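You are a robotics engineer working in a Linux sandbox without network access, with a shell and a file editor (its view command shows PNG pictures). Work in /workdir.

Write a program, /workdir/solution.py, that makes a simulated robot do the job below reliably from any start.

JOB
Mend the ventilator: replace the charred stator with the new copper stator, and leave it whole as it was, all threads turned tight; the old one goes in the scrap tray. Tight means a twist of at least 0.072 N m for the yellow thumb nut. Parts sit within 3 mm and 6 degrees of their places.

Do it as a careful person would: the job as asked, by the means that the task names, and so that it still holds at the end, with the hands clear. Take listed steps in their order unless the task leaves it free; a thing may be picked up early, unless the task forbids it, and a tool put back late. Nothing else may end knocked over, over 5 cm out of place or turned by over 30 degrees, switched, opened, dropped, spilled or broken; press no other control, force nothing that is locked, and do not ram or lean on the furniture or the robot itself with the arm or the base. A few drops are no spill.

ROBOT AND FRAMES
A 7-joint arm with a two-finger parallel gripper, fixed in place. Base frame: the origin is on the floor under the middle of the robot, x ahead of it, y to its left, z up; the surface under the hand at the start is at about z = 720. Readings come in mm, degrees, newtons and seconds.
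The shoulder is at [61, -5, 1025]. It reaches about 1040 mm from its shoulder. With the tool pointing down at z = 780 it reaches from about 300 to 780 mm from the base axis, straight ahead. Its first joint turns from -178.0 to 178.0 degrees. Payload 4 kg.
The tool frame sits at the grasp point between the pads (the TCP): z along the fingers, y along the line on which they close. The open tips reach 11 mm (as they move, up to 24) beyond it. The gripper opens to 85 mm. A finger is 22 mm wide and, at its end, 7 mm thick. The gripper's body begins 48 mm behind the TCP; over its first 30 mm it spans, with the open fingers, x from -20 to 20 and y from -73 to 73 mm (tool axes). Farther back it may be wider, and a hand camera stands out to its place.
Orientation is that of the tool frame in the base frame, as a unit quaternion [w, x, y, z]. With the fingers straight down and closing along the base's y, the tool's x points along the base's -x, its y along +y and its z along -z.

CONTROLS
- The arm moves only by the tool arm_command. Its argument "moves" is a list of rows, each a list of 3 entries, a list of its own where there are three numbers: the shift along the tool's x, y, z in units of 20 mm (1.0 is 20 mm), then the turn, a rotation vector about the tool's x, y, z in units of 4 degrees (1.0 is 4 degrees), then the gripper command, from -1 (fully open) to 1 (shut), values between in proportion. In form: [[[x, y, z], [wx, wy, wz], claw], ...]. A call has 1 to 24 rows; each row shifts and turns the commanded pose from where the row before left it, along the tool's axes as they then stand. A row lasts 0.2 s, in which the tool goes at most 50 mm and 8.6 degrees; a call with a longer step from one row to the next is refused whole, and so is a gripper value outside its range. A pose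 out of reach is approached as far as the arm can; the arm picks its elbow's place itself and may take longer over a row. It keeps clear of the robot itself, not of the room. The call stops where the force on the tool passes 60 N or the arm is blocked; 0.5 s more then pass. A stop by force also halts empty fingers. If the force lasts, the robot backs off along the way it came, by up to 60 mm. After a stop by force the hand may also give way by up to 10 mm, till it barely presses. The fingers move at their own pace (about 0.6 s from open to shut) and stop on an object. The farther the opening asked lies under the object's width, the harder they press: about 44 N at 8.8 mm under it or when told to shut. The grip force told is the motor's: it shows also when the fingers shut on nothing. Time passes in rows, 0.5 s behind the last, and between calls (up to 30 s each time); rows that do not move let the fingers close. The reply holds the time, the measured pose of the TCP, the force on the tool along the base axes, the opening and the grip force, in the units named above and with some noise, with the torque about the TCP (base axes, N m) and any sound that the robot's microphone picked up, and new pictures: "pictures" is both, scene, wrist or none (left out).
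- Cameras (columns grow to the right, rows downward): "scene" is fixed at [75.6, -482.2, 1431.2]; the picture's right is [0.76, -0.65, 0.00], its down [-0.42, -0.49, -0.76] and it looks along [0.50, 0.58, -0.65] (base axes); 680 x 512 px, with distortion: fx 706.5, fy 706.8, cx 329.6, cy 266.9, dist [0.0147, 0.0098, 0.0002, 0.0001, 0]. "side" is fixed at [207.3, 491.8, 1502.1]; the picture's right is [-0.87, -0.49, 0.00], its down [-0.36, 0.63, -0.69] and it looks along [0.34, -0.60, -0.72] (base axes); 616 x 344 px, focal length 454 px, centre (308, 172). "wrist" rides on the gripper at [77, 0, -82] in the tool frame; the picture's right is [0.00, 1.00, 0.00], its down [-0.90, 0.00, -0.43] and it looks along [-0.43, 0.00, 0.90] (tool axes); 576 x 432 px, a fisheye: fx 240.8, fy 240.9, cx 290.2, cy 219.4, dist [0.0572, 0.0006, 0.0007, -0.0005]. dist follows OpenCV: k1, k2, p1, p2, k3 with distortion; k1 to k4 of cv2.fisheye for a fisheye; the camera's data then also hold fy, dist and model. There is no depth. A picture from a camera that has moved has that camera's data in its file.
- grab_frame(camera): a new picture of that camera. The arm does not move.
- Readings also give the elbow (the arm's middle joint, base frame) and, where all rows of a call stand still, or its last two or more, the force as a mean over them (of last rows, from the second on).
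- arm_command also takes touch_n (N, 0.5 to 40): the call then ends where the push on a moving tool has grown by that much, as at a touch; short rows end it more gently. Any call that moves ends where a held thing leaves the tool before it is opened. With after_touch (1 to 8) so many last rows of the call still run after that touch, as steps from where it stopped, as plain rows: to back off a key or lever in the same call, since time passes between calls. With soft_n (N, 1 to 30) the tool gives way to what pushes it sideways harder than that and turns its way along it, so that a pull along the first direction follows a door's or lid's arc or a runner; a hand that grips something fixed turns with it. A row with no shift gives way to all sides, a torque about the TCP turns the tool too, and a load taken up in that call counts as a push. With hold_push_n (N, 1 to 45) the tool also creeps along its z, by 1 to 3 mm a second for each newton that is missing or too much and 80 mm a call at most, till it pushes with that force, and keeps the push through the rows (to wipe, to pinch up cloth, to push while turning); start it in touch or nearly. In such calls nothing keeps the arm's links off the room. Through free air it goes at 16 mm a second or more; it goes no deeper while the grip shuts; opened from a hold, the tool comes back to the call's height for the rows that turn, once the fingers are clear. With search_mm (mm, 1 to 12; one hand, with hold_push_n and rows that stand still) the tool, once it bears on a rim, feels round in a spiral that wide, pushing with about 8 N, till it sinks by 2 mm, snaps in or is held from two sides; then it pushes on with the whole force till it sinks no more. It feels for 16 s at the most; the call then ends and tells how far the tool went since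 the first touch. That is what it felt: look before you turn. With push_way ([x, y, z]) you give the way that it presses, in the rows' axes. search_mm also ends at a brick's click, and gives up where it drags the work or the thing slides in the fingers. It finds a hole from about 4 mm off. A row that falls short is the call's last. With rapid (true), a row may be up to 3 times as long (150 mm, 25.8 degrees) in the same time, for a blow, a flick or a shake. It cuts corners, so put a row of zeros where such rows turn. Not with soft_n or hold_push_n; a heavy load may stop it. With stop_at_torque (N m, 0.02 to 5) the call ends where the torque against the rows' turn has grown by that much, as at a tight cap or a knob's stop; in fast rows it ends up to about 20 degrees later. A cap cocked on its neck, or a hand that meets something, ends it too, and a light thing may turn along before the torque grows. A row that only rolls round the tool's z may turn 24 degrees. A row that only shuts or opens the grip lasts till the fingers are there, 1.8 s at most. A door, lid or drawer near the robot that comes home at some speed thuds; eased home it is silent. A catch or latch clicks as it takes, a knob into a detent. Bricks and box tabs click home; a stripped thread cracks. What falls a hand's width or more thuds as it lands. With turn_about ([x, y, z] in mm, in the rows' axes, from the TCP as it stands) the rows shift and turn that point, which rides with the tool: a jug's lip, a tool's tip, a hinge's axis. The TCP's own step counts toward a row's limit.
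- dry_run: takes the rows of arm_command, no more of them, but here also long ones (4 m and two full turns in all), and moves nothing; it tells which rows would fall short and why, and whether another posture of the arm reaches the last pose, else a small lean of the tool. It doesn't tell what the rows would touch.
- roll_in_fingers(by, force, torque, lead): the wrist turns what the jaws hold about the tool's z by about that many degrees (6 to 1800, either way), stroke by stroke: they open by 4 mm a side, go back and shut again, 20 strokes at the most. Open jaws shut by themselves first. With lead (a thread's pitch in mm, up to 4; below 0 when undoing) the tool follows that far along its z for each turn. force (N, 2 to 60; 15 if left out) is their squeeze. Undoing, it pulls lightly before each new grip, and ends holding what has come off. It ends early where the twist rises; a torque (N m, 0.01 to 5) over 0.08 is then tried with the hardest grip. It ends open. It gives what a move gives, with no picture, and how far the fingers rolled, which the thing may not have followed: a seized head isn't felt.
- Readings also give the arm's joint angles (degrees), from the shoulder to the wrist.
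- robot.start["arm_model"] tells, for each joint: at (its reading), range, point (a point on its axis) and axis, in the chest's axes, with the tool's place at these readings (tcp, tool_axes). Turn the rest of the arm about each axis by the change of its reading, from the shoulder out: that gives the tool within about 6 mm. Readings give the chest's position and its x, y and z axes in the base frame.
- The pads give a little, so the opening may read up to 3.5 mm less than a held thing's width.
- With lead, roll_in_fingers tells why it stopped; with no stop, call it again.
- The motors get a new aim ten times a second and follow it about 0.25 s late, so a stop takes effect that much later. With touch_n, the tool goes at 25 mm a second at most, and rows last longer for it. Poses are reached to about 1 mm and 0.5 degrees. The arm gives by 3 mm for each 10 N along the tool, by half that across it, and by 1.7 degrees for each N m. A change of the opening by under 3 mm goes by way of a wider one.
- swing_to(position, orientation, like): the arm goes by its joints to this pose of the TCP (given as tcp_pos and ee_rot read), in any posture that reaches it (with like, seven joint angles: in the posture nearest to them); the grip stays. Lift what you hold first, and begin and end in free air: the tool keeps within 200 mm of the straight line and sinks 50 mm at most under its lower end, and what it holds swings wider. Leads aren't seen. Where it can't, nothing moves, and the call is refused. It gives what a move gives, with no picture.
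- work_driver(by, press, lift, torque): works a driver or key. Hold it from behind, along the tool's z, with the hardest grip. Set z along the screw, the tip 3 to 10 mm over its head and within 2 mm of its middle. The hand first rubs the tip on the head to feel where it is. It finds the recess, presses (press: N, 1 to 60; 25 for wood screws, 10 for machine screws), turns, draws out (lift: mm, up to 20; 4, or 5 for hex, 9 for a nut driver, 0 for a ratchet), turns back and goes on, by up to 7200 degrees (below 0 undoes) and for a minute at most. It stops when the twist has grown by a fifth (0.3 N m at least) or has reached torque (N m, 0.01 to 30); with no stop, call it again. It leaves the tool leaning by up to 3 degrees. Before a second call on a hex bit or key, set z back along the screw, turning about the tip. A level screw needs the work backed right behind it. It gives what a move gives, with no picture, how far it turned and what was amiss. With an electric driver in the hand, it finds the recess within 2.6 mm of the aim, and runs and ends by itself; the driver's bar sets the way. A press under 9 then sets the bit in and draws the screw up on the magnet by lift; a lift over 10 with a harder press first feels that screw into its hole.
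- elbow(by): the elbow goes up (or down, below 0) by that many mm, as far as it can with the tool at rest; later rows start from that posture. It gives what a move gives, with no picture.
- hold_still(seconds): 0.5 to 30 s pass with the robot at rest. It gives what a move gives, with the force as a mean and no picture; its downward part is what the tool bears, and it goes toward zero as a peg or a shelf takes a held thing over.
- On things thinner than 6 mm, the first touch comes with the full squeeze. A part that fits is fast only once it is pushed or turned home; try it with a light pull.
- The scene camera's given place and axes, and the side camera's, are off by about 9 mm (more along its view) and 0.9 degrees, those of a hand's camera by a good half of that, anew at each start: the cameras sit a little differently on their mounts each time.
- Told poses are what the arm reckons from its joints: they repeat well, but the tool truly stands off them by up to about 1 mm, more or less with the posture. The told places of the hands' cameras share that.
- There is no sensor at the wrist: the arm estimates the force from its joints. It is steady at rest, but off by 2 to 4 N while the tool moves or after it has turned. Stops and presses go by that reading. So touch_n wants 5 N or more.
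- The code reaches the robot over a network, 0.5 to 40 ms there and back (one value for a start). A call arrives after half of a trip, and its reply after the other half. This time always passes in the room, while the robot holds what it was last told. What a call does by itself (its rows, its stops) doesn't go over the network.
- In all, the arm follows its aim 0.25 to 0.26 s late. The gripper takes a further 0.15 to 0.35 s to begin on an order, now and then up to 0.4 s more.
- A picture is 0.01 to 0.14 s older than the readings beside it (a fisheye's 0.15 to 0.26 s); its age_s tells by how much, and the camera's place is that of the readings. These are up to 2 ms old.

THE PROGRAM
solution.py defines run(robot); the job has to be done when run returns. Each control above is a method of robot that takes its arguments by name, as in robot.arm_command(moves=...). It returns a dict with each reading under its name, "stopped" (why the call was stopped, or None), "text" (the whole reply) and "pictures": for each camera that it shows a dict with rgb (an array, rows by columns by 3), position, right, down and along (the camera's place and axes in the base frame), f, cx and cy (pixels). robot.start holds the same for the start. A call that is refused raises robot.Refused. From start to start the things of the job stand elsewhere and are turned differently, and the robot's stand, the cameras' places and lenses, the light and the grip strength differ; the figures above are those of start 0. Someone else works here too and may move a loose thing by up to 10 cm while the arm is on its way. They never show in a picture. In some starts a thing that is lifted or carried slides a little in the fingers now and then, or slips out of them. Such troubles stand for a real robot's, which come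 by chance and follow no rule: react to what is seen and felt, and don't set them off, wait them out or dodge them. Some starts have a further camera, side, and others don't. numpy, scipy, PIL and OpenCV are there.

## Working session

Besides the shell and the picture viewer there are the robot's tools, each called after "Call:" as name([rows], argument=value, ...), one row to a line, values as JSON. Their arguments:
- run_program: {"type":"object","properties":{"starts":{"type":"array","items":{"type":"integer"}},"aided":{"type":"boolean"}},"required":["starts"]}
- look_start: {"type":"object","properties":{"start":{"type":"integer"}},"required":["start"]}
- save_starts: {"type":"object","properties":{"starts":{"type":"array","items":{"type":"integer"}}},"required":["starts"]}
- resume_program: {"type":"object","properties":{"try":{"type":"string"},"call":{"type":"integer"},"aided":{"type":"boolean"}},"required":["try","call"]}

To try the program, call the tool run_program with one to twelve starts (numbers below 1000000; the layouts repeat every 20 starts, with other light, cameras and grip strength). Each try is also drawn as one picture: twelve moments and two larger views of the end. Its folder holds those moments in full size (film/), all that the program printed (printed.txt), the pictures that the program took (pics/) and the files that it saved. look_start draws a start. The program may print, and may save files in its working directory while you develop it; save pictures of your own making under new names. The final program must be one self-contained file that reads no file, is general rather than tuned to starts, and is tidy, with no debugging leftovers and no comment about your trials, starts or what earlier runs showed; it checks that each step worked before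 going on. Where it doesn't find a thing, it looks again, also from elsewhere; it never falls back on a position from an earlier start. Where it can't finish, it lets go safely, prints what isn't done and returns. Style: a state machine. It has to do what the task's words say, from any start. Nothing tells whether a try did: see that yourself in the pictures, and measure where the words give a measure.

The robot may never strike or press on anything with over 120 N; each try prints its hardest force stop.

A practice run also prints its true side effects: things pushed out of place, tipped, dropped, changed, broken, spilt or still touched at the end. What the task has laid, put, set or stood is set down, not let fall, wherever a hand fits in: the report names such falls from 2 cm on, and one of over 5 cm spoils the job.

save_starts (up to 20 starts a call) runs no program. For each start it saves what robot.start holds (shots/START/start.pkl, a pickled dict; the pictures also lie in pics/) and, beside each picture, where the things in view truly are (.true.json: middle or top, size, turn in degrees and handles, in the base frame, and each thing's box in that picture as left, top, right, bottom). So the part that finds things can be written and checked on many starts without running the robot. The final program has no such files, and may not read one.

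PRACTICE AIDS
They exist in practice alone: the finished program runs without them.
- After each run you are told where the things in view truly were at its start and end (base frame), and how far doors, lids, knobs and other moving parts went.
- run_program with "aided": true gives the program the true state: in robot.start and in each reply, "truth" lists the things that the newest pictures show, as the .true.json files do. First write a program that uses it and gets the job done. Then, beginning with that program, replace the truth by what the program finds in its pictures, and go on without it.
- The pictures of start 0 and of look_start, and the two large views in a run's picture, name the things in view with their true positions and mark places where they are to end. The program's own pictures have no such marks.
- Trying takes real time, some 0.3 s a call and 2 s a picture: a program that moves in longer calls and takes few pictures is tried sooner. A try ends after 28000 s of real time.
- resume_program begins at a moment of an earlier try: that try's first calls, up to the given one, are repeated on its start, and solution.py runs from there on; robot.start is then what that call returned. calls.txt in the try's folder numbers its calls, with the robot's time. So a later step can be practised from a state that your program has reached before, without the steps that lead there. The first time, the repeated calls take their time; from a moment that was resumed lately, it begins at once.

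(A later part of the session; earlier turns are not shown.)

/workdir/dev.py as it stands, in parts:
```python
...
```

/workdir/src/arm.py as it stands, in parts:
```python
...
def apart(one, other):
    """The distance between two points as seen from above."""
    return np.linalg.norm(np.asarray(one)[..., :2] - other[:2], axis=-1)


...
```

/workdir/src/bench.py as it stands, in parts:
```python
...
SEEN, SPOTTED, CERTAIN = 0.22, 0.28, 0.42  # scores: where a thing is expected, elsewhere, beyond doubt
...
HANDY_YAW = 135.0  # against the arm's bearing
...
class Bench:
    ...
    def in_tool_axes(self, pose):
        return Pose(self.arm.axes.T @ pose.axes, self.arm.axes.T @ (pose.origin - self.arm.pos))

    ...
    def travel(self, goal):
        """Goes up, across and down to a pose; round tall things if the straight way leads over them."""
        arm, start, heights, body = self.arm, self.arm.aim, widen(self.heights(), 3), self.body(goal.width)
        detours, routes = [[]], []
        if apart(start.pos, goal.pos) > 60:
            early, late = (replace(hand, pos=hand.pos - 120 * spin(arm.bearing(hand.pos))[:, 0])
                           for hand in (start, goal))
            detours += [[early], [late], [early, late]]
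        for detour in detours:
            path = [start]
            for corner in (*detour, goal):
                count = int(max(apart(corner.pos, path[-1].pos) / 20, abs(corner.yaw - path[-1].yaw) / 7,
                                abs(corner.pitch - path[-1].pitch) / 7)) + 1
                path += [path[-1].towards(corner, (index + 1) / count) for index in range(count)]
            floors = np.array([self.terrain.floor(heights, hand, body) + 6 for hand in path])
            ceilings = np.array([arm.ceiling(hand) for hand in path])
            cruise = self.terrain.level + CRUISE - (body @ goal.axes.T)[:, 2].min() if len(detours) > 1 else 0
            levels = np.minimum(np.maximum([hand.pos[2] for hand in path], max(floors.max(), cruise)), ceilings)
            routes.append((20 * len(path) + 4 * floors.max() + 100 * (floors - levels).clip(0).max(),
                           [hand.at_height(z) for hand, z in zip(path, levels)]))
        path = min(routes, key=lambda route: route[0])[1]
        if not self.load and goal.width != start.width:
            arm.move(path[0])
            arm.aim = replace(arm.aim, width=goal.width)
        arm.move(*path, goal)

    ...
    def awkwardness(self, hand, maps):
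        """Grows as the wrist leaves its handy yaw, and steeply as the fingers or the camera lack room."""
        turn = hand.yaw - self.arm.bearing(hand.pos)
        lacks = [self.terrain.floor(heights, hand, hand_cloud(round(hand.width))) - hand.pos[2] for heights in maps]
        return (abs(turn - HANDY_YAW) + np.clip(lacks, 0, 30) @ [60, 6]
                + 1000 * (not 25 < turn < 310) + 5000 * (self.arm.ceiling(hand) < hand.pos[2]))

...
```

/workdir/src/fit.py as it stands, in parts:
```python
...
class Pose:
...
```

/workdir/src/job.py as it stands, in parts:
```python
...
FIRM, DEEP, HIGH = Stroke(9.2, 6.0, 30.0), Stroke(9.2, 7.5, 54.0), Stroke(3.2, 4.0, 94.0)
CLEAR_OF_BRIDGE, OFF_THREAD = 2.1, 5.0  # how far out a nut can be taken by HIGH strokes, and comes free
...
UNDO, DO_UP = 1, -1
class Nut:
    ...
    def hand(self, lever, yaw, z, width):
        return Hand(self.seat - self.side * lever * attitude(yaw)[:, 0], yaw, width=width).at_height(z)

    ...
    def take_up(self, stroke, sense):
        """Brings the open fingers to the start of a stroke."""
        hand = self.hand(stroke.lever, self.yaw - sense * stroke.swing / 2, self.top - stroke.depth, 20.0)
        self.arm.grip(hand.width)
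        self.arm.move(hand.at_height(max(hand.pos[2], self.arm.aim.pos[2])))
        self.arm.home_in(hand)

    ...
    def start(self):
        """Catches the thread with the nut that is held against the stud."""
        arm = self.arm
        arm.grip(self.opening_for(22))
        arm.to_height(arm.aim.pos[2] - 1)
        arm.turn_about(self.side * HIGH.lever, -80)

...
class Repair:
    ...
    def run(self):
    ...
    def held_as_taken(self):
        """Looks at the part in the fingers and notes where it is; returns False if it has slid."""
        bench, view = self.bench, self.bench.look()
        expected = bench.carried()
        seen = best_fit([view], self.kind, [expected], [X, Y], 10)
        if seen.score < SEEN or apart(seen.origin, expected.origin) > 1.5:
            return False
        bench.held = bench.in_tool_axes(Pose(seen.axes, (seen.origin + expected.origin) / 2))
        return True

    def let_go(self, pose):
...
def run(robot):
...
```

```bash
        """Sets the part on a bare place, and tips it upright on the way if it is held on its side."""
        arm, bench, kind, held, lean = self.arm, self.bench, self.kind, self.bench.held, self.lean()
        pitch = float(np.clip(lean, 0, 68)) if abs(lean) > 20 else 0.0
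        turns = (80, 100, 260, 280) if abs(lean) > 20 else (HANDY_YAW, 100, 170, 65, 205)

        def hands_at(place):
            yaws = [arm.bearing(place) + turn for turn in turns]
            return [bench.hand_at(resting(kind, attitude(yaw, pitch) @ held.axes, place).origin, held.origin,
                                  yaw, pitch, arm.gripped + 16) for yaw in yaws]

        self.lower_onto(bench.free_places(kind.radius, hands_at)[0])
        pose = bench.carried()
        place = np.r_[pose.points(cloud(kind))[:, :2].mean(0), bench.terrain.level]
        if self.name == "rotor":
            bench.held = bench.in_tool_axes(resting(kind, pose.axes, place))
            return State.INSERT
        self.let_go(resting(kind, max(ways_to_lie(kind, True), key=lambda axes: np.trace(axes.T @ pose.axes)), place))
        self.placed.add(self.name)
        return State.LOCATE

    def find_home(self, home):
        bench = self.bench
        bench.find(home, lambda: bench.overlook(bench.poses[home].origin, self.arm.bearing(bench.poses[home].origin) + 90, 130))
        return bench.poses[home]

    def scrap(self):
        seat = self.find_home("tray").raised(TRAY_FLOOR)
        hands = self.hands_for(seat) + self.hands_for(Pose(spin(90) @ seat.axes, seat.origin))
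        self.lower_onto(self.bench.handiest(hands, "tray"))
        self.let_go(Pose(self.bench.carried().axes, seat.origin))
        self.placed.add(self.name)
        return State.LOCATE

    def sink_to(self, z):
        """Lowers the part into its seat, feeling for the way in where it stops short."""
        arm = self.arm
        for _ in range(4):
            if not arm.touch_down(z - 6):
                return False
            stopped_at = arm.pos[2]
            if stopped_at > z + 2:
                arm.feel_around()
            if arm.pos[2] < z + 2:
                return True
            if arm.pos[2] > stopped_at - 2:
                return False
        return False

    def insert(self):
        """Lowers the part onto its shaft or studs, or the rotor into its rest."""
        arm, bench, kind, name = self.arm, self.bench, self.kind, self.name
        if self.goal == "rest":
            seat, depth = self.find_home("rest").raised(REST_SEAT), KINDS["rest"].height - REST_SEAT
        else:
            seat, depth = bench.seats[name], kind.entry - kind.seat
        short = OFF_THREAD if name in self.nuts else 2.0 if name == "cap" else 0.0
        if name in self.nuts:
            yaw = self.nuts[name].yaw + 40
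        else:
            yaw = bench.handiest(self.hands_for(seat), self.goal, *bench.stack()).yaw
        bench.travel(bench.cleared(bench.hand_at(seat.origin, bench.held.origin, yaw, self.lean()).raised(depth + 12)))
        for twist in (0.0, 2.0, -2.0):
            if not self.held_as_taken():
                break
            if kind.period:
                yaw = min((hand.yaw for hand in self.hands_for(seat)), key=lambda other: abs(other - yaw))
            hand = bench.hand_at(seat.origin, bench.held.origin, yaw + twist, self.lean())
            arm.home_in(hand.raised(depth + 5))
            if self.sink_to(hand.pos[2] + short):
                return self.release_in(seat)
            arm.to_height(hand.pos[2] + depth + 12, step=8)
        self.rounds += 1
        return State.PARK

    def release_in(self, seat):
        if self.name == "cap":
            self.arm.touch_down(self.arm.pos[2] - 8, 12)
            self.let_go(seat)
            return State.PRESS
        if self.name in self.nuts:
            self.bench.put(seat)
            self.nuts[self.name].start()
            self.arm.grip(20.0)
            return State.SCREW
        self.let_go(seat)
        self.placed.add(self.name)
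        return State.LOCATE

    def screw(self):
        self.nuts[self.name].do_up()
        self.placed.add(self.name)
        self.arm.to_height(self.arm.aim.pos[2] + 15)
        self.arm.grip(self.kind.width + 18)
        return State.LOCATE

    def press(self):
        """Presses the cap home with shut fingers, and checks its height."""
        arm = self.arm
        top = self.bench.seats["cap"].origin + (self.kind.height + tip_reach(0)) * Z
        arm.grip(0.0)
        arm.move(replace(arm.aim, pos=top + 10 * Z))
        if not arm.touch_down(top[2] - 6, 14) or abs(arm.pos[2] - top[2]) > 2:
            raise Setback("it is not home")
        arm.to_height(top[2] + 27)
        arm.grip(self.kind.width + 18)
        self.placed.add("cap")
        return State.LOCATE

    def inspect(self):
        """A last look at the old stator in its tray; then the hand stands clear."""
        self.bench.travel(self.bench.lookout(*LOOKOUTS[2]))
        print("The ventilator is mended, and the charred stator is in the scrap tray.")
        return State.END

    def recover(self):
        arm, bench = self.arm, self.bench
        if bench.load and arm.carries:
            return self.destination() if self.name == "rotor" else State.PARK
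        if bench.load:
            bench.put(bench.carried())
            bench.lose(self.name)
        arm.grip(min(max(arm.width, arm.aim.width) + 10, 85.0))
        arm.to_height(min(arm.aim.pos[2] + HOVER, arm.ceiling(arm.aim)))
        return State.LOCATE if self.surveyed else State.SURVEY

    def give_up(self):
        print(f"Not done ({self.trouble}): " + ", ".join(f"{name} to the {goal}" for name, goal in self.steps))
        return State.END


def run(robot):
    Repair(robot).run()
E
cat > dev.py <<'E'


# ---- development hooks
import pickle, time, traceback
cv2.setNumThreads(1)
np.set_printoptions(suppress=True, precision=1, linewidth=200)
_log = open('detail.txt', 'w'); _S = dict(n=0, truth=None, job=None, all={})
_N = {'cap':'white nose cap','impeller':'blue impeller','collar':'brown oil collar','nut 1':'yellow thumb nut','nut 2':'yellow thumb nut','bridge':'bearing bridge','rotor':'small rotor','old stator':'charred stator','new stator':'copper stator','rest':'rotor rest','tray':'scrap tray'}
def say(*x, loud=False):
    j = _S['job']; t = j.arm.reply['time_s'] if j else 0
    print(f't={t:.0f}', *x, file=_log, flush=True)
    if loud: print(f't={t:.0f}', *x)
def _err(name, pose):
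    l = [t for t in _S['all'].get(_N.get(name), [])]
    if not l: return ''
    t = min(l, key=lambda t: apart(np.array(t['centre']), pose.origin)); k = KINDS[name]
    if t['tilt'] > 10: return f"TRUE tilt {t['tilt']} c {t['centre']}"
    p = np.array(t['centre'], float); p[2] = np.mean(t['foot_top_z']) - k.height / 2
    if name == 'impeller': p += spin(t['yaw'] + 90) @ [0, 10.7, 0]
    y = t['yaw'] + (45 if name == 'bridge' or 'stator' in name else 0)
    return f"ERR {pose.origin - p} {wrap(pose.yaw - y, k.period) if k.period else 0:.1f}"
def _hook(cls, fn):
    def deco(new):
        old = getattr(cls, fn); setattr(cls, fn, lambda self, *a, **k: new(old, self, *a, **k))
    return deco
@_hook(Arm, 'send')
def _(old, a, rows, **o):
    try: return old(a, rows, **o)
    finally:
        r = a.reply; h = [l for l in r['text'].split('\n') if 'heard' in l or 'went since' in l]
        if r.get('truth') and 'pictures' in o:
            _S['truth'] = r['truth']
            for n in set(t['name'] for t in r['truth']): _S['all'][n] = [t for t in r['truth'] if t['name'] == n]
        print(f"   t={r['time_s']:.0f} n={len(rows)} p={a.pos} e={a.pos-a.aim.pos} y={a.aim.yaw:.1f} pi={a.aim.pitch:.0f} F={r['force']} w={r['grip_width']} gf={r['grasp_force']} j={np.round(r['joint angles']).astype(int)}", [k[:6] for k in o], (r['stopped'] or '')[:70], h or '', file=_log, flush=True)
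@_hook(Bench, 'look')
def _(old, b):
    v = old(b); a = b.arm; j = _S['job']
    d = dict(a.reply['pictures']['wrist']); d.update(tcp=a.reply['tcp_pos'], q=a.reply['ee_rot'], truth=a.reply.get('truth'), w=a.width, mount=b.mount, poses={n: (p.axes, p.origin.copy()) for n, p in b.poses.items()})
    d['rgb'] = cv2.imencode('.png', d['rgb'])[1]
    tag = (j.name.replace(' ', '') if j.steps else 'end') + '_' + _S.get('state', '')
    pickle.dump(d, open(f"{_S['n']:03d}_{tag}.pkl", 'wb')); say('PIC', _S['n'], tag); _S['n'] += 1
    return v
@_hook(Bench, 'recognise')
def _(old, b, name, views, guess):
    t = time.process_time(); p = old(b, name, views, guess)
    say('SEE', name, 'spindle' if b.on_spindle(name, guess) else 'free', f'{p.score:.2f}', p.origin, f'yaw {p.yaw:.1f} tilt {p.tilt:.0f} d', p.origin - guess.origin, _err(name, p), f'cpu {time.process_time()-t:.1f}', loud=p.score < SEEN); return p
@_hook(Bench, 'pick_out')
def _(old, b, name, *a):
    t = time.process_time(); lost = name in b.lost; ok = old(b, name, *a); p = b.poses.get(name)
    say('SPOT', name, *((f'{p.score:.2f}', p.origin - b.centre, f'yaw {p.yaw:.0f} tilt {p.tilt:.0f}', _err(name, p)) if ok else ('none',)), f'cpu {time.process_time()-t:.1f}', loud=lost or not ok); return ok
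@_hook(Bench, 'survey')
def _(old, b):
    old(b); say('SURVEY', b.centre, 'mount', np.round(b.mount, 2).tolist(), _err('impeller', b.seats['impeller']))
@_hook(Bench, 'gauge')
def _(old, b):
    c = b.centre.copy(); old(b); say('GAUGE', b.centre, b.centre - c, f"{b.seats['bridge'].yaw:.2f}", _err('bridge', b.seats['bridge']))
@_hook(Repair, 'held_as_taken')
def _(old, j):
    h = j.bench.held; ok = old(j); g = j.bench.held
    say('HELD', j.name, ok, h.origin, g.origin - h.origin, f'{wrap(g.yaw - h.yaw):.1f}', _S.get('fit'), _err(j.name, j.bench.carried()), loud=not ok); return ok
_bf = best_fit
def best_fit(v, k, poses, *a):
    p = _bf(v, k, poses, *a); _S['fit'] = f'{p.score:.2f} {p.origin - poses[0].origin}'; return p
@_hook(Repair, 'sink_to')
def _(old, j, z):
    ok = old(j, z); say('SINK', j.name, ok, f'{j.arm.pos[2] - z:.1f}', loud=not ok); return ok
for _n in ('height', 'wrench', 'follows_pull'):
    def _w(old, n, *a, _n=_n):
        r = old(n, *a); say('NUT', _n, np.round(r, 2)); return r
    _hook(Nut, _n)(_w)
for _s in State:
    def _w(old, j, _s=_s):
        _S['state'] = _s.name.lower(); say('STATE', _s.name, j.steps[:1], j.rounds)
        try: return old(j)
        except Setback as e:
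            say('SETBACK', _s.name, j.steps[:1], e, 'at', j.arm.pos - (j.bench.centre if j.bench.poses else 0), loud=True); raise
    if _s is not State.END: _hook(Repair, _s.name.lower())(_w)
def run(robot):
    j = _S['job'] = Repair(robot)
    try: j.run()
    except Exception: say(traceback.format_exc()[-900:], loud=True)
    say('cpu', round(time.process_time()), loud=True)
E
cat > build.sh <<'E'
#!/bin/sh
cd /workdir; cat src/head.py src/arm.py src/camera.py src/shapes.py src/fit.py src/terrain.py src/bench.py src/job.py "$@" > solution.py
E
chmod +x build.sh; sed -i 's/        self.gripped = 0.0  # the width of what it carries/&\n        self.strength = 40.0  # its hardest squeeze/' src/arm.py
./build.sh dev.py; cd /tmp && python3 -c "
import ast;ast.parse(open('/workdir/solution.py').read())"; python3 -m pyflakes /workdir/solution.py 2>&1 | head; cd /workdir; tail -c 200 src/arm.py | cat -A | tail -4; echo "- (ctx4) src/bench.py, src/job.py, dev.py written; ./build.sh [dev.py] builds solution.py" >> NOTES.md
```

```text
python3.13: No module named pyflakes
        for done in range(0, count, per_call):$
            self.send(stroke * min(per_call, count - done), turn_about=[lever, 0, 0], rapid=True)$
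$
$
```

```bash
cd /workdir && python3 - <<'E'
s=open('src/bench.py').read()
s=s.replace("apart(corner.pos, path[-1].pos) / 20,","apart(corner.pos, path[-1].pos) / 35,").replace("routes.append((20 * len(path)","routes.append((35 * len(path)")
s=s.replace('''        return (abs(turn - HANDY_YAW) + np.clip(lacks, 0, 30) @ [60, 6]
''','''        strain = abs(abs(turn - 180) - 90) if hand.pitch > 30 else abs(turn - HANDY_YAW)
        return (strain + np.clip(lacks, 0, 30) @ [60, 6]
''')
open('src/bench.py','w').write(s)
s=open('src/job.py').read()
s=s.replace('''        if seen.score < SEEN or apart(seen.origin, expected.origin) > 1.5:
            return False
        bench.held = bench.in_tool_axes(Pose(seen.axes, (seen.origin + expected.origin) / 2))
        return True
''','''        if seen.score < SEEN:
            return False
        steady = apart(seen.origin, expected.origin) < 1.5
        bench.held = bench.in_tool_axes(Pose(seen.axes, (seen.origin + expected.origin) / 2) if steady else seen)
        return steady
''')
s=s.replace('''        for _ in range(4):
            if out > 0.25:
                if out > CLEAR''','''        for again in range(4):
            if again and out > OFF_THREAD - 1:
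                self.take_up(HIGH, DO_UP)
                self.start()
            if out > 0.25:
                if out > CLEAR''')
open('src/job.py','w').write(s)
s=open('dev.py').read()
s=s.replace('''    try: j.run()
''','''    r = robot.dry_run(moves=[[[0, 0, 5], [0, 10, 0], 0], [[-30, 0, 0], [0, 0, 0], 0], [[30, 0, 0], [0, -45, 0], 0]]); say('DRY', {k: v for k, v in r.items() if k != 'pictures'})
    r = robot.dry_run(moves=[[[0, 0, 2], [0, 2, 0], 0]]); say('DRY', {k: v for k, v in r.items() if k != 'pictures'})
    try: j.run()
''')
open('dev.py','w').write(s)
E
./build.sh dev.py
```

```text
(no output)
```

Call:
run_program(starts=[0,5,6,13], aided=true)

```text
start 0: the program ran to its end; ended at 149 s after 89 calls; force stops 0; side effects: none; picture: runs/022_start0/film.png
truly, at the start (base frame, mm): copper stator middle [581.0, 241.0, 739.0], turned -89.0 degrees; small rotor middle [500.0, 15.0, 799.0], turned -90.0 degrees; bearing bridge middle [500.0, 15.0, 801.0], turned -90.0 degrees; brown oil collar middle [500.0, 15.0, 818.0], turned -90.0 degrees; blue impeller middle [500.0, 4.0, 835.0], turned -90.0 degrees; yellow thumb nut middle [477.0, 38.0, 799.0], turned -90.0 degrees; white nose cap middle [500.0, 15.0, 857.0], turned -90.0 degrees; charred stator middle [500.0, 15.0, 777.0], turned -90.0 degrees; scrap top [640.0, -215.0, 724.0], turned -90.0 degrees; scrap tray middle [640.0, -215.0, 734.0], turned -90.0 degrees
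truly, at the end (base frame, mm): copper stator middle [581.0, 241.0, 739.0], turned -89.0 degrees; small rotor middle [500.0, 15.0, 799.0], turned -90.0 degrees; bearing bridge middle [500.0, 15.0, 801.0], turned -90.0 degrees; brown oil collar middle [609.0, -86.0, 724.0], turned -98.0 degrees; blue impeller middle [445.0, 196.0, 731.0], turned -61.0 degrees; yellow thumb nut middle [523.0, -8.0, 799.0], turned -90.0 degrees; yellow thumb nut middle [477.0, 38.0, 800.0], turned -59.0 degrees; white nose cap middle [521.0, -136.0, 730.0], turned -106.0 degrees; charred stator middle [500.0, 15.0, 777.0], turned -90.0 degrees; scrap top [640.0, -215.0, 724.0], turned -90.0 degrees; rotor rest middle [620.0, 145.0, 731.0], turned -90.0 degrees; scrap tray middle [640.0, -215.0, 734.0], turned -90.0 degrees; ventilator leaflet middle [814.0, 15.0, 853.0], turned -90.0 degrees
t=149 , line 1661, in _w
    r = old(n, *a); say('NUT', _n, np.round(r, 2)); return r
                                   ~~~~~~~~^^^^^^
    return _wrapfunc(a, 'round', decimals=decimals, out=out)
    return _wrapit(obj, method, *args, **kwds)
    result = getattr(arr, method)(*args, **kwds)
numpy._core._exceptions._UFuncOutputCastingError: Cannot cast ufunc 'multiply' output from dtype('float64') to dtype('bool') with casting rule 'same_kind'

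t=149 cpu 16

start 5: the program ran to its end; ended at 159 s after 89 calls; force stops 0; side effects: none; picture: runs/022_start5/film.png
truly, at the start (base frame, mm): copper stator middle [720.0, 286.0, 739.0], turned -131.0 degrees; small rotor middle [500.0, 15.0, 799.0], turned -90.0 degrees; bearing bridge middle [500.0, 15.0, 801.0], turned -90.0 degrees; blue impeller middle [500.0, 4.0, 835.0], turned -90.0 degrees; white nose cap middle [500.0, 15.0, 857.0], turned -90.0 degrees; charred stator middle [500.0, 15.0, 777.0], turned -90.0 degrees; scrap top [640.0, -215.0, 724.0], turned -90.0 degrees; rotor rest middle [620.0, 145.0, 731.0], turned -90.0 degrees
truly, at the end (base frame, mm): copper stator middle [720.0, 286.0, 739.0], turned -131.0 degrees; small rotor middle [500.0, 15.0, 799.0], turned -90.0 degrees; bearing bridge middle [500.0, 15.0, 801.0], turned -90.0 degrees; brown oil collar middle [611.0, -85.0, 724.0], turned -99.0 degrees; blue impeller middle [444.0, -205.0, 731.0], turned -117.0 degrees; yellow thumb nut middle [523.0, -8.0, 799.0], turned -90.0 degrees; yellow thumb nut middle [477.0, 38.0, 800.0], turned -59.0 degrees; white nose cap middle [519.0, 164.0, 730.0], turned -70.0 degrees; charred stator middle [500.0, 15.0, 777.0], turned -90.0 degrees; scrap top [640.0, -215.0, 724.0], turned -90.0 degrees; rotor rest middle [620.0, 145.0, 731.0], turned -90.0 degrees; scrap tray middle [640.0, -215.0, 734.0], turned -90.0 degrees; ventilator leaflet middle [814.0, 15.0, 853.0], turned -90.0 degrees
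t=159 , line 1661, in _w
    r = old(n, *a); say('NUT', _n, np.round(r, 2)); return r
                                   ~~~~~~~~^^^^^^
    return _wrapfunc(a, 'round', decimals=decimals, out=out)
    return _wrapit(obj, method, *args, **kwds)
    result = getattr(arr, method)(*args, **kwds)
numpy._core._exceptions._UFuncOutputCastingError: Cannot cast ufunc 'multiply' output from dtype('float64') to dtype('bool') with casting rule 'same_kind'

t=159 cpu 15

start 6: the program ran to its end; ended at 157 s after 90 calls; force stops 0; side effects: none; picture: runs/022_start6/film.png
truly, at the start (base frame, mm): copper stator middle [714.0, 184.0, 739.0], turned -114.0 degrees; small rotor middle [450.0, -85.0, 799.0], turned -90.0 degrees; bearing bridge middle [450.0, -85.0, 801.0], turned -90.0 degrees; blue impeller middle [450.0, -96.0, 835.0], turned -90.0 degrees; yellow thumb nut middle [427.0, -62.0, 799.0], turned -90.0 degrees; white nose cap middle [450.0, -85.0, 857.0], turned -90.0 degrees; charred stator middle [450.0, -85.0, 777.0], turned -90.0 degrees; scrap top [590.0, -315.0, 724.0], turned -90.0 degrees; rotor rest middle [570.0, 45.0, 731.0], turned -90.0 degrees; ventilator leaflet middle [764.0, -85.0, 853.0], turned -90.0 degrees
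truly, at the end (base frame, mm): copper stator middle [714.0, 184.0, 739.0], turned -114.0 degrees; small rotor middle [450.0, -85.0, 799.0], turned -90.0 degrees; bearing bridge middle [450.0, -85.0, 801.0], turned -90.0 degrees; brown oil collar middle [560.0, -186.0, 724.0], turned -95.0 degrees; blue impeller middle [427.0, 116.0, 731.0], turned -55.0 degrees; yellow thumb nut middle [473.0, -108.0, 799.0], turned -90.0 degrees; yellow thumb nut middle [427.0, -62.0, 800.0], turned -59.0 degrees; white nose cap middle [470.0, -236.0, 730.0], turned -104.0 degrees; charred stator middle [450.0, -85.0, 777.0], turned -90.0 degrees; scrap top [590.0, -315.0, 724.0], turned -90.0 degrees; rotor rest middle [570.0, 45.0, 731.0], turned -90.0 degrees; scrap tray middle [590.0, -315.0, 734.0], turned -90.0 degrees; ventilator leaflet middle [764.0, -85.0, 853.0], turned -90.0 degrees
t=157 , line 1661, in _w
    r = old(n, *a); say('NUT', _n, np.round(r, 2)); return r
                                   ~~~~~~~~^^^^^^
    return _wrapfunc(a, 'round', decimals=decimals, out=out)
    return _wrapit(obj, method, *args, **kwds)
    result = getattr(arr, method)(*args, **kwds)
numpy._core._exceptions._UFuncOutputCastingError: Cannot cast ufunc 'multiply' output from dtype('float64') to dtype('bool') with casting rule 'same_kind'

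t=157 cpu 15

start 13: the program ran to its end; ended at 167 s after 103 calls; force stops 0; side effects: none; picture: runs/022_start13/film.png
truly, at the start (base frame, mm): copper stator middle [608.0, -81.0, 739.0], turned -122.0 degrees; small rotor middle [600.0, 65.0, 799.0], turned -90.0 degrees; bearing bridge middle [600.0, 65.0, 801.0], turned -90.0 degrees; blue impeller middle [600.0, 54.0, 835.0], turned -90.0 degrees; white nose cap middle [600.0, 65.0, 857.0], turned -90.0 degrees; charred stator middle [600.0, 65.0, 777.0], turned -90.0 degrees; scrap top [740.0, -165.0, 724.0], turned -90.0 degrees; rotor rest middle [720.0, 195.0, 731.0], turned -90.0 degrees
truly, at the end (base frame, mm): copper stator middle [608.0, -81.0, 739.0], turned -122.0 degrees; small rotor middle [600.0, 65.0, 799.0], turned -86.0 degrees; bearing bridge middle [600.0, 65.0, 801.0], turned -90.0 degrees; blue impeller middle [600.0, 54.0, 835.0], turned -91.0 degrees; yellow thumb nut middle [623.0, 42.0, 799.0], turned -90.0 degrees; white nose cap middle [622.0, 213.0, 730.0], turned -69.0 degrees; charred stator middle [600.0, 65.0, 777.0], turned -90.0 degrees; scrap top [740.0, -165.0, 724.0], turned -90.0 degrees; rotor rest middle [720.0, 195.0, 731.0], turned -90.0 degrees; ventilator leaflet middle [880.0, 161.0, 853.0], turned -95.0 degrees; scrap tray middle [740.0, -165.0, 734.0], turned -90.0 degrees
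t=94 SETBACK LIFT [('impeller', 'table')] it does not come away freely at [ -0.2   0.5 185. ]
t=111 SETBACK LIFT [('impeller', 'table')] it does not come away freely at [  0.5   0.1 185.3]
t=130 SETBACK LIFT [('impeller', 'table')] it does not come away freely at [ -0.4   0.4 185.7]
t=148 SETBACK LIFT [('impeller', 'table')] it does not come away freely at [ -0.2  -0.1 185.9]
t=167 SETBACK LIFT [('impeller', 'table')] it does not come away freely at [  0.2  -0.4 183. ]
Not done (it does not come away freely): impeller to the table, collar to the table, nut 1 to the table, nut 2 to the table, bridge to the table, rotor to the rest, old stator to the tray, new stator to the ventilator, rotor to the ventilator, bridge to the ventilator, nut 1 to the ventilator, nut 2 to the ventilator, collar to the ventilator, impeller to the ventilator, cap to the ventilator
t=167 cpu 11
```

```bash
cd /workdir && sed -i "s/say('NUT', _n, np.round(r, 2))/say('NUT', _n, round(float(r), 2))/" dev.py; grep DRY runs/022_start0/detail.txt | cut -c1-900; grep -v "^   t=" runs/022_start0/detail.txt | grep -v "PIC\|STATE\|DRY" | head -24| cut -c1-200; grep -A12 -m1 "STATE PICK \[('imp" runs/022_start13/detail.txt | cut -c1-260; tail -n 30 runs/022_start13/calls.txt | head -8 | cut -c1-300
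```

```text
t=0 DRY {'stopped': None, 'text': 'would fall short: row 2, 3 (row 2: joint 6 at its end (1 is at the shoulder); short by 460.0 mm and 1.0 degrees; another posture of the arm reaches the last pose)', 'would fall short': 'row 2, 3 (row 2: joint 6 at its end (1 is at the shoulder); short by 460.0 mm and 1.0 degrees; another posture of the arm reaches the last pose)', 'truth': [{'name': 'copper stator', 'centre': [581.0, 241.0, 739.0], 'size': [58.0, 58.0, 38.0], 'yaw': -89.0, 'tilt': 0, 'foot_top_z': [720.0, 758.0]}, {'name': 'small rotor', 'centre': [500.0, 15.0, 799.0], 'size': [30.0, 30.0, 105.0], 'yaw': -90.0, 'tilt': 0, 'foot_top_z': [747.0, 852.0]}, {'name': 'bearing bridge', 'centre': [500.0, 15.0, 801.0], 'size': [59.0, 59.0, 26.0], 'yaw': -90.0, 'tilt': 0, 'foot_top_z': [788.0, 814.0]}, {'name': 'brown oil collar', 'centre': [500.0, 15.0, 818.0], 'size': [24.0, 24.0, 8.0], 'yaw': 
t=0 DRY {'stopped': None, 'text': 'every row is in reach', 'every row is in reach': '', 'truth': [{'name': 'copper stator', 'centre': [581.0, 241.0, 739.0], 'size': [58.0, 58.0, 38.0], 'yaw': -89.0, 'tilt': 0, 'foot_top_z': [720.0, 758.0]}, {'name': 'small rotor', 'centre': [500.0, 15.0, 799.0], 'size': [30.0, 30.0, 105.0], 'yaw': -90.0, 'tilt': 0, 'foot_top_z': [747.0, 852.0]}, {'name': 'bearing bridge', 'centre': [500.0, 15.0, 801.0], 'size': [59.0, 59.0, 26.0], 'yaw': -90.0, 'tilt': 0, 'foot_top_z': [788.0, 814.0]}, {'name': 'brown oil collar', 'centre': [500.0, 15.0, 818.0], 'size': [24.0, 24.0, 8.0], 'yaw': -90.0, 'tilt': 0, 'foot_top_z': [814.0, 822.0]}, {'name': 'blue impeller', 'centre': [500.0, 4.0, 835.0], 'size': [123.0, 138.0, 22.0], 'yaw': -90.0, 'tilt': 0, 'foot_top_z': [824.0, 846.0]}, {'name': 'yellow thumb nut', 'centre': [477.0, 38.0, 799.0], 'size': [14.0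, 14.0, 15.0],
t=39 SPOT tray 0.78 [ 138.7 -228.9    0. ] yaw 0 tilt 0 ERR [-1.2  1.5 -0.5] 0.1 cpu 0.7
t=39 SPOT rest 0.70 [119.2 130.3   0. ] yaw 0 tilt 0 ERR [-0.7  0.7 -0.5] 0.0 cpu 0.5
t=39 SPOT new stator 0.43 [ 80.1 226.2   0. ] yaw 136 tilt 0 ERR [-0.8  0.5 -0.5] 0.2 cpu 4.4
t=39 SURVEY [500.1  15.3 719.5] mount [-6.03, -2.79, 3.52, 0.58, 0.11, -0.48] ERR [ 0.1  0.6 -0.5] -0.1
t=54 SEE cap spindle 0.59 [500.1  15.3 845.2] yaw 29.9 tilt 0 d [ 0.   0.  -0.3] ERR [ 0.1  0.3 -0.8] 0.0 cpu 0.1
t=69 SEE cap free 0.41 [ 521.3 -135.7  719.5] yaw 0.0 tilt 0 d [ 0.6 -0.   0. ] ERR [ 0.3  0.3 -0.5] 0.0 cpu 0.1
t=74 SEE impeller spindle 0.53 [500.1  15.3 823.7] yaw 30.2 tilt 0 d [0.  0.  0.3] ERR [ 0.1 -0.4 -0.3] 0.2 cpu 0.2
t=92 SEE impeller free 0.61 [440.1 205.9 719.5] yaw 59.0 tilt 0 d [0.4 0.3 0. ] ERR [ 0.3  0.5 -0.5] 0.0 cpu 0.2
t=96 SEE collar spindle 0.49 [500.1  15.3 814.1] yaw 29.9 tilt 0 d [0.  0.  0.6] ERR [0.1 0.3 0.1] 0.0 cpu 0.2
t=114 SEE collar free 0.64 [609.5 -85.7 719.5] yaw 0.0 tilt 0 d [ 0.2 -0.2  0. ] ERR [ 0.5  0.3 -0.5] 0.0 cpu 0.1
t=128 GAUGE [499.9  15.5 719.5] [-0.2  0.1  0. ] 135.02 ERR [-0.1  0.5 -0.5] 0.0
t=132 SEE nut 1 spindle 0.60 [477.   38.4 790.6] yaw 135.0 tilt 0 d [ 0.   0.  -0.9] ERR [-0.   0.4 -1.4] 0.0 cpu 0.1
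t=138 NUT height 0.0
t=149 , line 1661, in _w
    r = old(n, *a); say('NUT', _n, np.round(r, 2)); return r
                                   ~~~~~~~~^^^^^^
    return _wrapfunc(a, 'round', decimals=decimals, out=out)
    return _wrapit(obj, method, *args, **kwds)
    result = getattr(arr, method)(*args, **kwds)
numpy._core._exceptions._UFuncOutputCastingError: Cannot cast ufunc 'multiply' output from dtype('float64') to dtype('bool') with casting rule 'same_kind'

t=81 STATE PICK [('impeller', 'table')] 1
   t=82 n=1 p=[599.6  65.3 905.8] e=[-0.7  0.1 -0.7] y=134.8 pi=0 F=[-1.1, -0.9, 0.9] w=46.7 gf=0.1 j=[  2  39  -9  78   6  64 -56] []  
   t=83 n=3 p=[599.6  65.4 887.1] e=[-0.7  0.2 -0.4] y=134.8 pi=0 F=[-0.3, -0.1, 0.6] w=46.7 gf=0.0 j=[  2  40  -9  79   6  61 -57] []  
   t=84 n=2 p=[599.6  65.4 887.4] e=[-1.4  0.4 -0.4] y=134.8 pi=0 F=[-0.7, 0.1, 0.4] w=46.7 gf=0.1 j=[  2  40  -9  79   6  61 -57] []  
   t=86 n=9 p=[600.   64.9 862.2] e=[-1.  -0.1  0.7] y=134.8 pi=0 F=[0.3, -0.4, 1.0] w=46.7 gf=0.0 j=[  2  42  -8  81   6  58 -57] ['touch_']  
   t=88 n=2 p=[599.9  64.9 862.3] e=[-1.1 -0.1  0.8] y=134.8 pi=0 F=[0.5, -0.1, 1.2] w=30.1 gf=34.6 j=[  2  42  -8  81   6  58 -57] []  
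t=88 STATE LIFT [('impeller', 'table')] 1
   t=89 n=9 p=[599.6  65.  869.7] e=[0. 0. 0.] y=135.0 pi=0 F=[0.9, 0.3, -3.9] w=30.1 gf=35.3 j=[  2  41  -8  81   6  58 -56] ['touch_'] stopped in row 6: the force on the tool changed by as much as was aske 
   t=91 n=4 p=[600.3  65.2 862.3] e=[0.7 0.2 2.8] y=135.0 pi=0 F=[-1.8, -1.4, 5.4] w=30.1 gf=34.7 j=[  2  42  -8  80   6  58 -57] ['touch_']  
   t=92 n=2 p=[600.3  65.2 862.4] e=[0.7 0.2 2.9] y=135.0 pi=0 F=[-0.7, -0.8, 1.3] w=45.4 gf=0.1 j=[  2  42  -8  80   6  58 -57] []  
   t=94 n=3 p=[600.1  65.7 904.5] e=[0.5 0.7 0. ] y=135.0 pi=0 F=[-0.5, 0.4, 0.4] w=45.4 gf=0.1 j=[  2  39  -8  77   6  64 -56] []  
t=94 SETBACK LIFT [('impeller', 'table')] it does not come away freely at [ -0.2   0.5 185. ]
t=94 STATE RECOVER [('impeller', 'table')] 2
74 129.0 s arm_command
75 130.1 s arm_command
76 131.3 s arm_command
77 132.2 s arm_command
78 133.0 s arm_command
79 134.7 s arm_command
80 135.4 s arm_command
81 136.4 s arm_command
```

```bash
cd /workdir && grep -A2 "STATE LIFT \[('imp" runs/022_start13/detail.txt | cut -c1-200; grep -A1 "STATE LIFT \[('imp" runs/022_start{0,5,6}/detail.txt | cut -c1-200;  grep "SEE imp\|SURVEY" runs/022_start13/detail.txt | cut -c1-200; grep -h -A1 "impeller_off_grip" runs/02[01]*/detail.txt | grep "t=" | cut -c1-130
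```

```text
t=88 STATE LIFT [('impeller', 'table')] 1
   t=89 n=9 p=[599.6  65.  869.7] e=[0. 0. 0.] y=135.0 pi=0 F=[0.9, 0.3, -3.9] w=30.1 gf=35.3 j=[  2  41  -8  81   6  58 -56] ['touch_'] stopped in row 6: the force on the tool changed by as much as w
   t=91 n=4 p=[600.3  65.2 862.3] e=[0.7 0.2 2.8] y=135.0 pi=0 F=[-1.8, -1.4, 5.4] w=30.1 gf=34.7 j=[  2  42  -8  80   6  58 -57] ['touch_']  
--
t=105 STATE LIFT [('impeller', 'table')] 3
   t=107 n=9 p=[600.6  65.2 868.6] e=[0. 0. 0.] y=135.0 pi=-0 F=[0.0, -0.6, -1.8] w=30.1 gf=35.4 j=[  3  42  -7  80   5  60 -56] ['touch_'] stopped in row 6: the force on the tool changed by as much a
   t=108 n=4 p=[600.3  65.  861.4] e=[-0.3 -0.2  1.9] y=135.0 pi=-0 F=[-4.0, -1.1, 3.2] w=30.1 gf=34.4 j=[  3  42  -6  81   5  58 -56] ['touch_']  
--
t=124 STATE LIFT [('impeller', 'table')] 5
   t=126 n=9 p=[599.9  65.1 868.8] e=[0. 0. 0.] y=134.8 pi=0 F=[-0.8, 1.0, -3.3] w=30.1 gf=34.2 j=[  4  41  -5  81   4  58 -55] ['touch_'] stopped in row 6: the force on the tool changed by as much as
   t=127 n=4 p=[599.9  65.2 861.5] e=[0.  0.1 2. ] y=134.8 pi=0 F=[-2.8, -0.6, 4.0] w=30.1 gf=34.7 j=[  4  42  -5  81   4  57 -55] ['touch_']  
--
t=143 STATE LIFT [('impeller', 'table')] 7
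   t=144 n=8 p=[599.5  64.6 868.6] e=[0. 0. 0.] y=134.8 pi=0 F=[1.2, 0.3, -2.6] w=30.1 gf=35.2 j=[  4  41  -4  81   3  58 -54] ['touch_'] stopped in row 6: the force on the tool changed by as much as 
   t=146 n=4 p=[600.2  65.  862. ] e=[0.7 0.4 2.5] y=134.8 pi=0 F=[-1.4, -0.1, 4.9] w=30.1 gf=34.6 j=[  5  42  -4  81   3  58 -54] ['touch_']  
--
t=161 STATE LIFT [('impeller', 'table')] 9
   t=163 n=9 p=[600.7  65.3 872.4] e=[0. 0. 0.] y=134.8 pi=-0 F=[-3.6, 0.6, -0.2] w=30.1 gf=34.9 j=[  5  41  -3  80   2  60 -54] ['touch_'] stopped in row 6: the force on the tool changed by as much a
   t=164 n=5 p=[600.5  65.2 863.9] e=[-0.2 -0.1  4.4] y=134.8 pi=-0 F=[-2.4, -0.7, 8.7] w=30.1 gf=35.0 j=[  5  42  -3  80   2  58 -54] ['touch_']  
runs/022_start0/detail.txt:t=80 STATE LIFT [('impeller', 'table')] 1
runs/022_start0/detail.txt-   t=83 n=9 p=[500.4  14.8 901.5] e=[-0.3 -0.6  0. ] y=134.9 pi=0 F=[0.3, 0.5, -1.1] w=30.1 gf=43.7 j=[ -2  27  -6 100   3  53 -50] ['touch_']  
--
runs/022_start5/detail.txt:t=92 STATE LIFT [('impeller', 'table')] 1
runs/022_start5/detail.txt-   t=95 n=9 p=[499.2  15.3 901.1] e=[-1.2  0.6 -0.7] y=134.9 pi=0 F=[-0.3, 2.1, -3.5] w=29.9 gf=34.8 j=[ -2  27  -6 100   3  53 -50] ['touch_']  
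--
runs/022_start6/detail.txt:t=90 STATE LIFT [('impeller', 'table')] 1
runs/022_start6/detail.txt-   t=92 n=8 p=[450.4 -85.9 902.3] e=[ 1.3 -0.3  0.7] y=119.9 pi=0 F=[-0.8, -1.3, -2.3] w=28.8 gf=39.2 j=[ -6  22  10 108  -5  50 -43] ['touch_']  
t=0 STATE SURVEY [('cap', 'table')] 0
t=49 SURVEY [600.3  65.2 719.5] mount [-1.2, 1.97, -12.24, -0.26, 0.39, 0.01] ERR [ 0.3  0.5 -0.5] -0.2
t=81 SEE impeller spindle 0.53 [600.3  65.2 821.5] yaw 29.6 tilt 0 d [ 0.   0.  -1.9] ERR [ 0.1  0.5 -1. ] 0.6 cpu 0.2
t=99 SEE impeller spindle 0.52 [600.3  65.2 821.8] yaw 29.5 tilt 0 d [ 0.1  0.2 -1.7] ERR [ 0.3  0.5 -0.7] -0.5 cpu 0.3
t=116 SEE impeller spindle 0.55 [600.3  65.2 821.6] yaw 29.3 tilt 0 d [ 0.1  0.1 -2. ] ERR [ 0.1  0.5 -0.9] 0.3 cpu 0.4
t=135 SEE impeller spindle 0.52 [600.3  65.2 821.6] yaw 29.5 tilt 0 d [ 0.2  0.1 -2. ] ERR [ 0.1  0.5 -0.9] 0.5 cpu 0.2
t=154 SEE impeller spindle 0.53 [600.3  65.2 821.8] yaw 29.4 tilt 0 d [ 0.3  0.  -1.8] ERR [ 0.1  0.5 -0.7] 0.4 cpu 0.2
   t=42 n=5 p=[500.   14.6 903.4] err=[ 0.  -0.4 -0.3] yaw=135 F=[-0.1, 0.5, -0.7] w=29.9 gf=38.9 j=[2.3, 26.5, 1.1, 100.3, -0.9, 
   t=52 n=5 p=[451.5 -85.3 903.7] err=[ 1.5 -0.3  0. ] yaw=135 F=[-0.4, 0.2, 0.2] w=30.0 gf=38.8 j=[-10.8, 22.1, 2.3, 107.7, -1.2,
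   t=42 n=5 p=[449.6  64.8 903.1] err=[-0.4 -0.2 -0.4] yaw=135 F=[-0.5, -0.1, -2.4] w=30.0 gf=43.7 j=[-3.3, 22.8, -16.7, 108.3, 8.
   t=45 n=8 p=[500.   15.2 903.2] err=[ 0.   0.2 -0.3] yaw=135 F=[-0.1, 0.0, -1.0] w=30.1 gf=43.1 j=[3.3, 26.7, 1.9, 100.0, -0.8, 
   t=53 n=8 p=[450.8  63.9 905. ] err=[ 0.8 -1.1  0.3] yaw=135 F=[0.3, -0.7, 0.1] w=30.0 gf=32.3 j=[-4.6, 23.0, -18.1, 107.7, 8.6,
   t=53 n=8 p=[450.9 -36.  902.9] err=[ 0.9 -1.  -0.5] yaw=135 F=[0.4, 1.3, -2.0] w=29.9 gf=34.6 j=[-13.4, 21.9, -10.7, 108.9, 5.5
   t=53 n=8 p=[600.7  64.4 904.8] err=[ 0.7 -0.6  0.1] yaw=135 F=[0.6, -1.1, -0.4] w=30.1 gf=34.6 j=[10.7, 38.7, 7.3, 77.5, -5.1, 
   t=52 n=8 p=[449.6  16.2 904. ] err=[-0.4  1.2 -0.1] yaw=135 F=[-0.3, -0.7, -1.3] w=30.0 gf=30.3 j=[-8.2, 22.0, -13.7, 108.9, 6.
   t=53 n=8 p=[449.8 -85.8 903.9] err=[-0.2 -0.8  0.1] yaw=135 F=[1.4, -0.6, -1.3] w=30.1 gf=39.8 j=[-11.2, 22.0, 1.7, 107.8, -0.6
   t=43 n=8 p=[500.3 114.1 904. ] err=[ 0.3 -0.9  0.1] yaw=135 F=[-1.0, 1.0, 0.1] w=29.9 gf=37.1 j=[8.6, 28.8, -8.6, 96.7, 5.2, 55
   t=53 n=8 p=[549.9  64.4 904.5] err=[-0.1 -0.6  0.5] yaw=135 F=[-1.2, -1.3, -3.0] w=30.0 gf=37.9 j=[2.9, 33.0, -7.2, 88.9, 4.8, 
   t=45 n=8 p=[498.8 -35.2 903. ] err=[-1.2 -0.2 -0.7] yaw=135 F=[0.3, 1.1, -1.6] w=30.0 gf=41.0 j=[-4.8, 26.5, -0.1, 100.4, 0.0, 
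   t=53 n=8 p=[500.8 113.7 902.7] err=[ 0.8 -1.3 -0.5] yaw=135 F=[-0.9, 2.5, -1.1] w=30.1 gf=41.1 j=[9.1, 28.6, -7.7, 97.3, 4.7, 5
   t=53 n=8 p=[500.6  15.7 903.5] err=[ 0.6  0.7 -0.3] yaw=135 F=[0.6, 1.1, -2.1] w=29.9 gf=34.9 j=[2.9, 26.6, 1.3, 100.1, -0.5, 5
   t=53 n=8 p=[450.2 -36.1 903.3] err=[ 0.2 -1.1 -0.1] yaw=135 F=[-1.5, -1.1, -2.3] w=29.9 gf=42.2 j=[-12.7, 21.7, -9.9, 109.1, 5.
```

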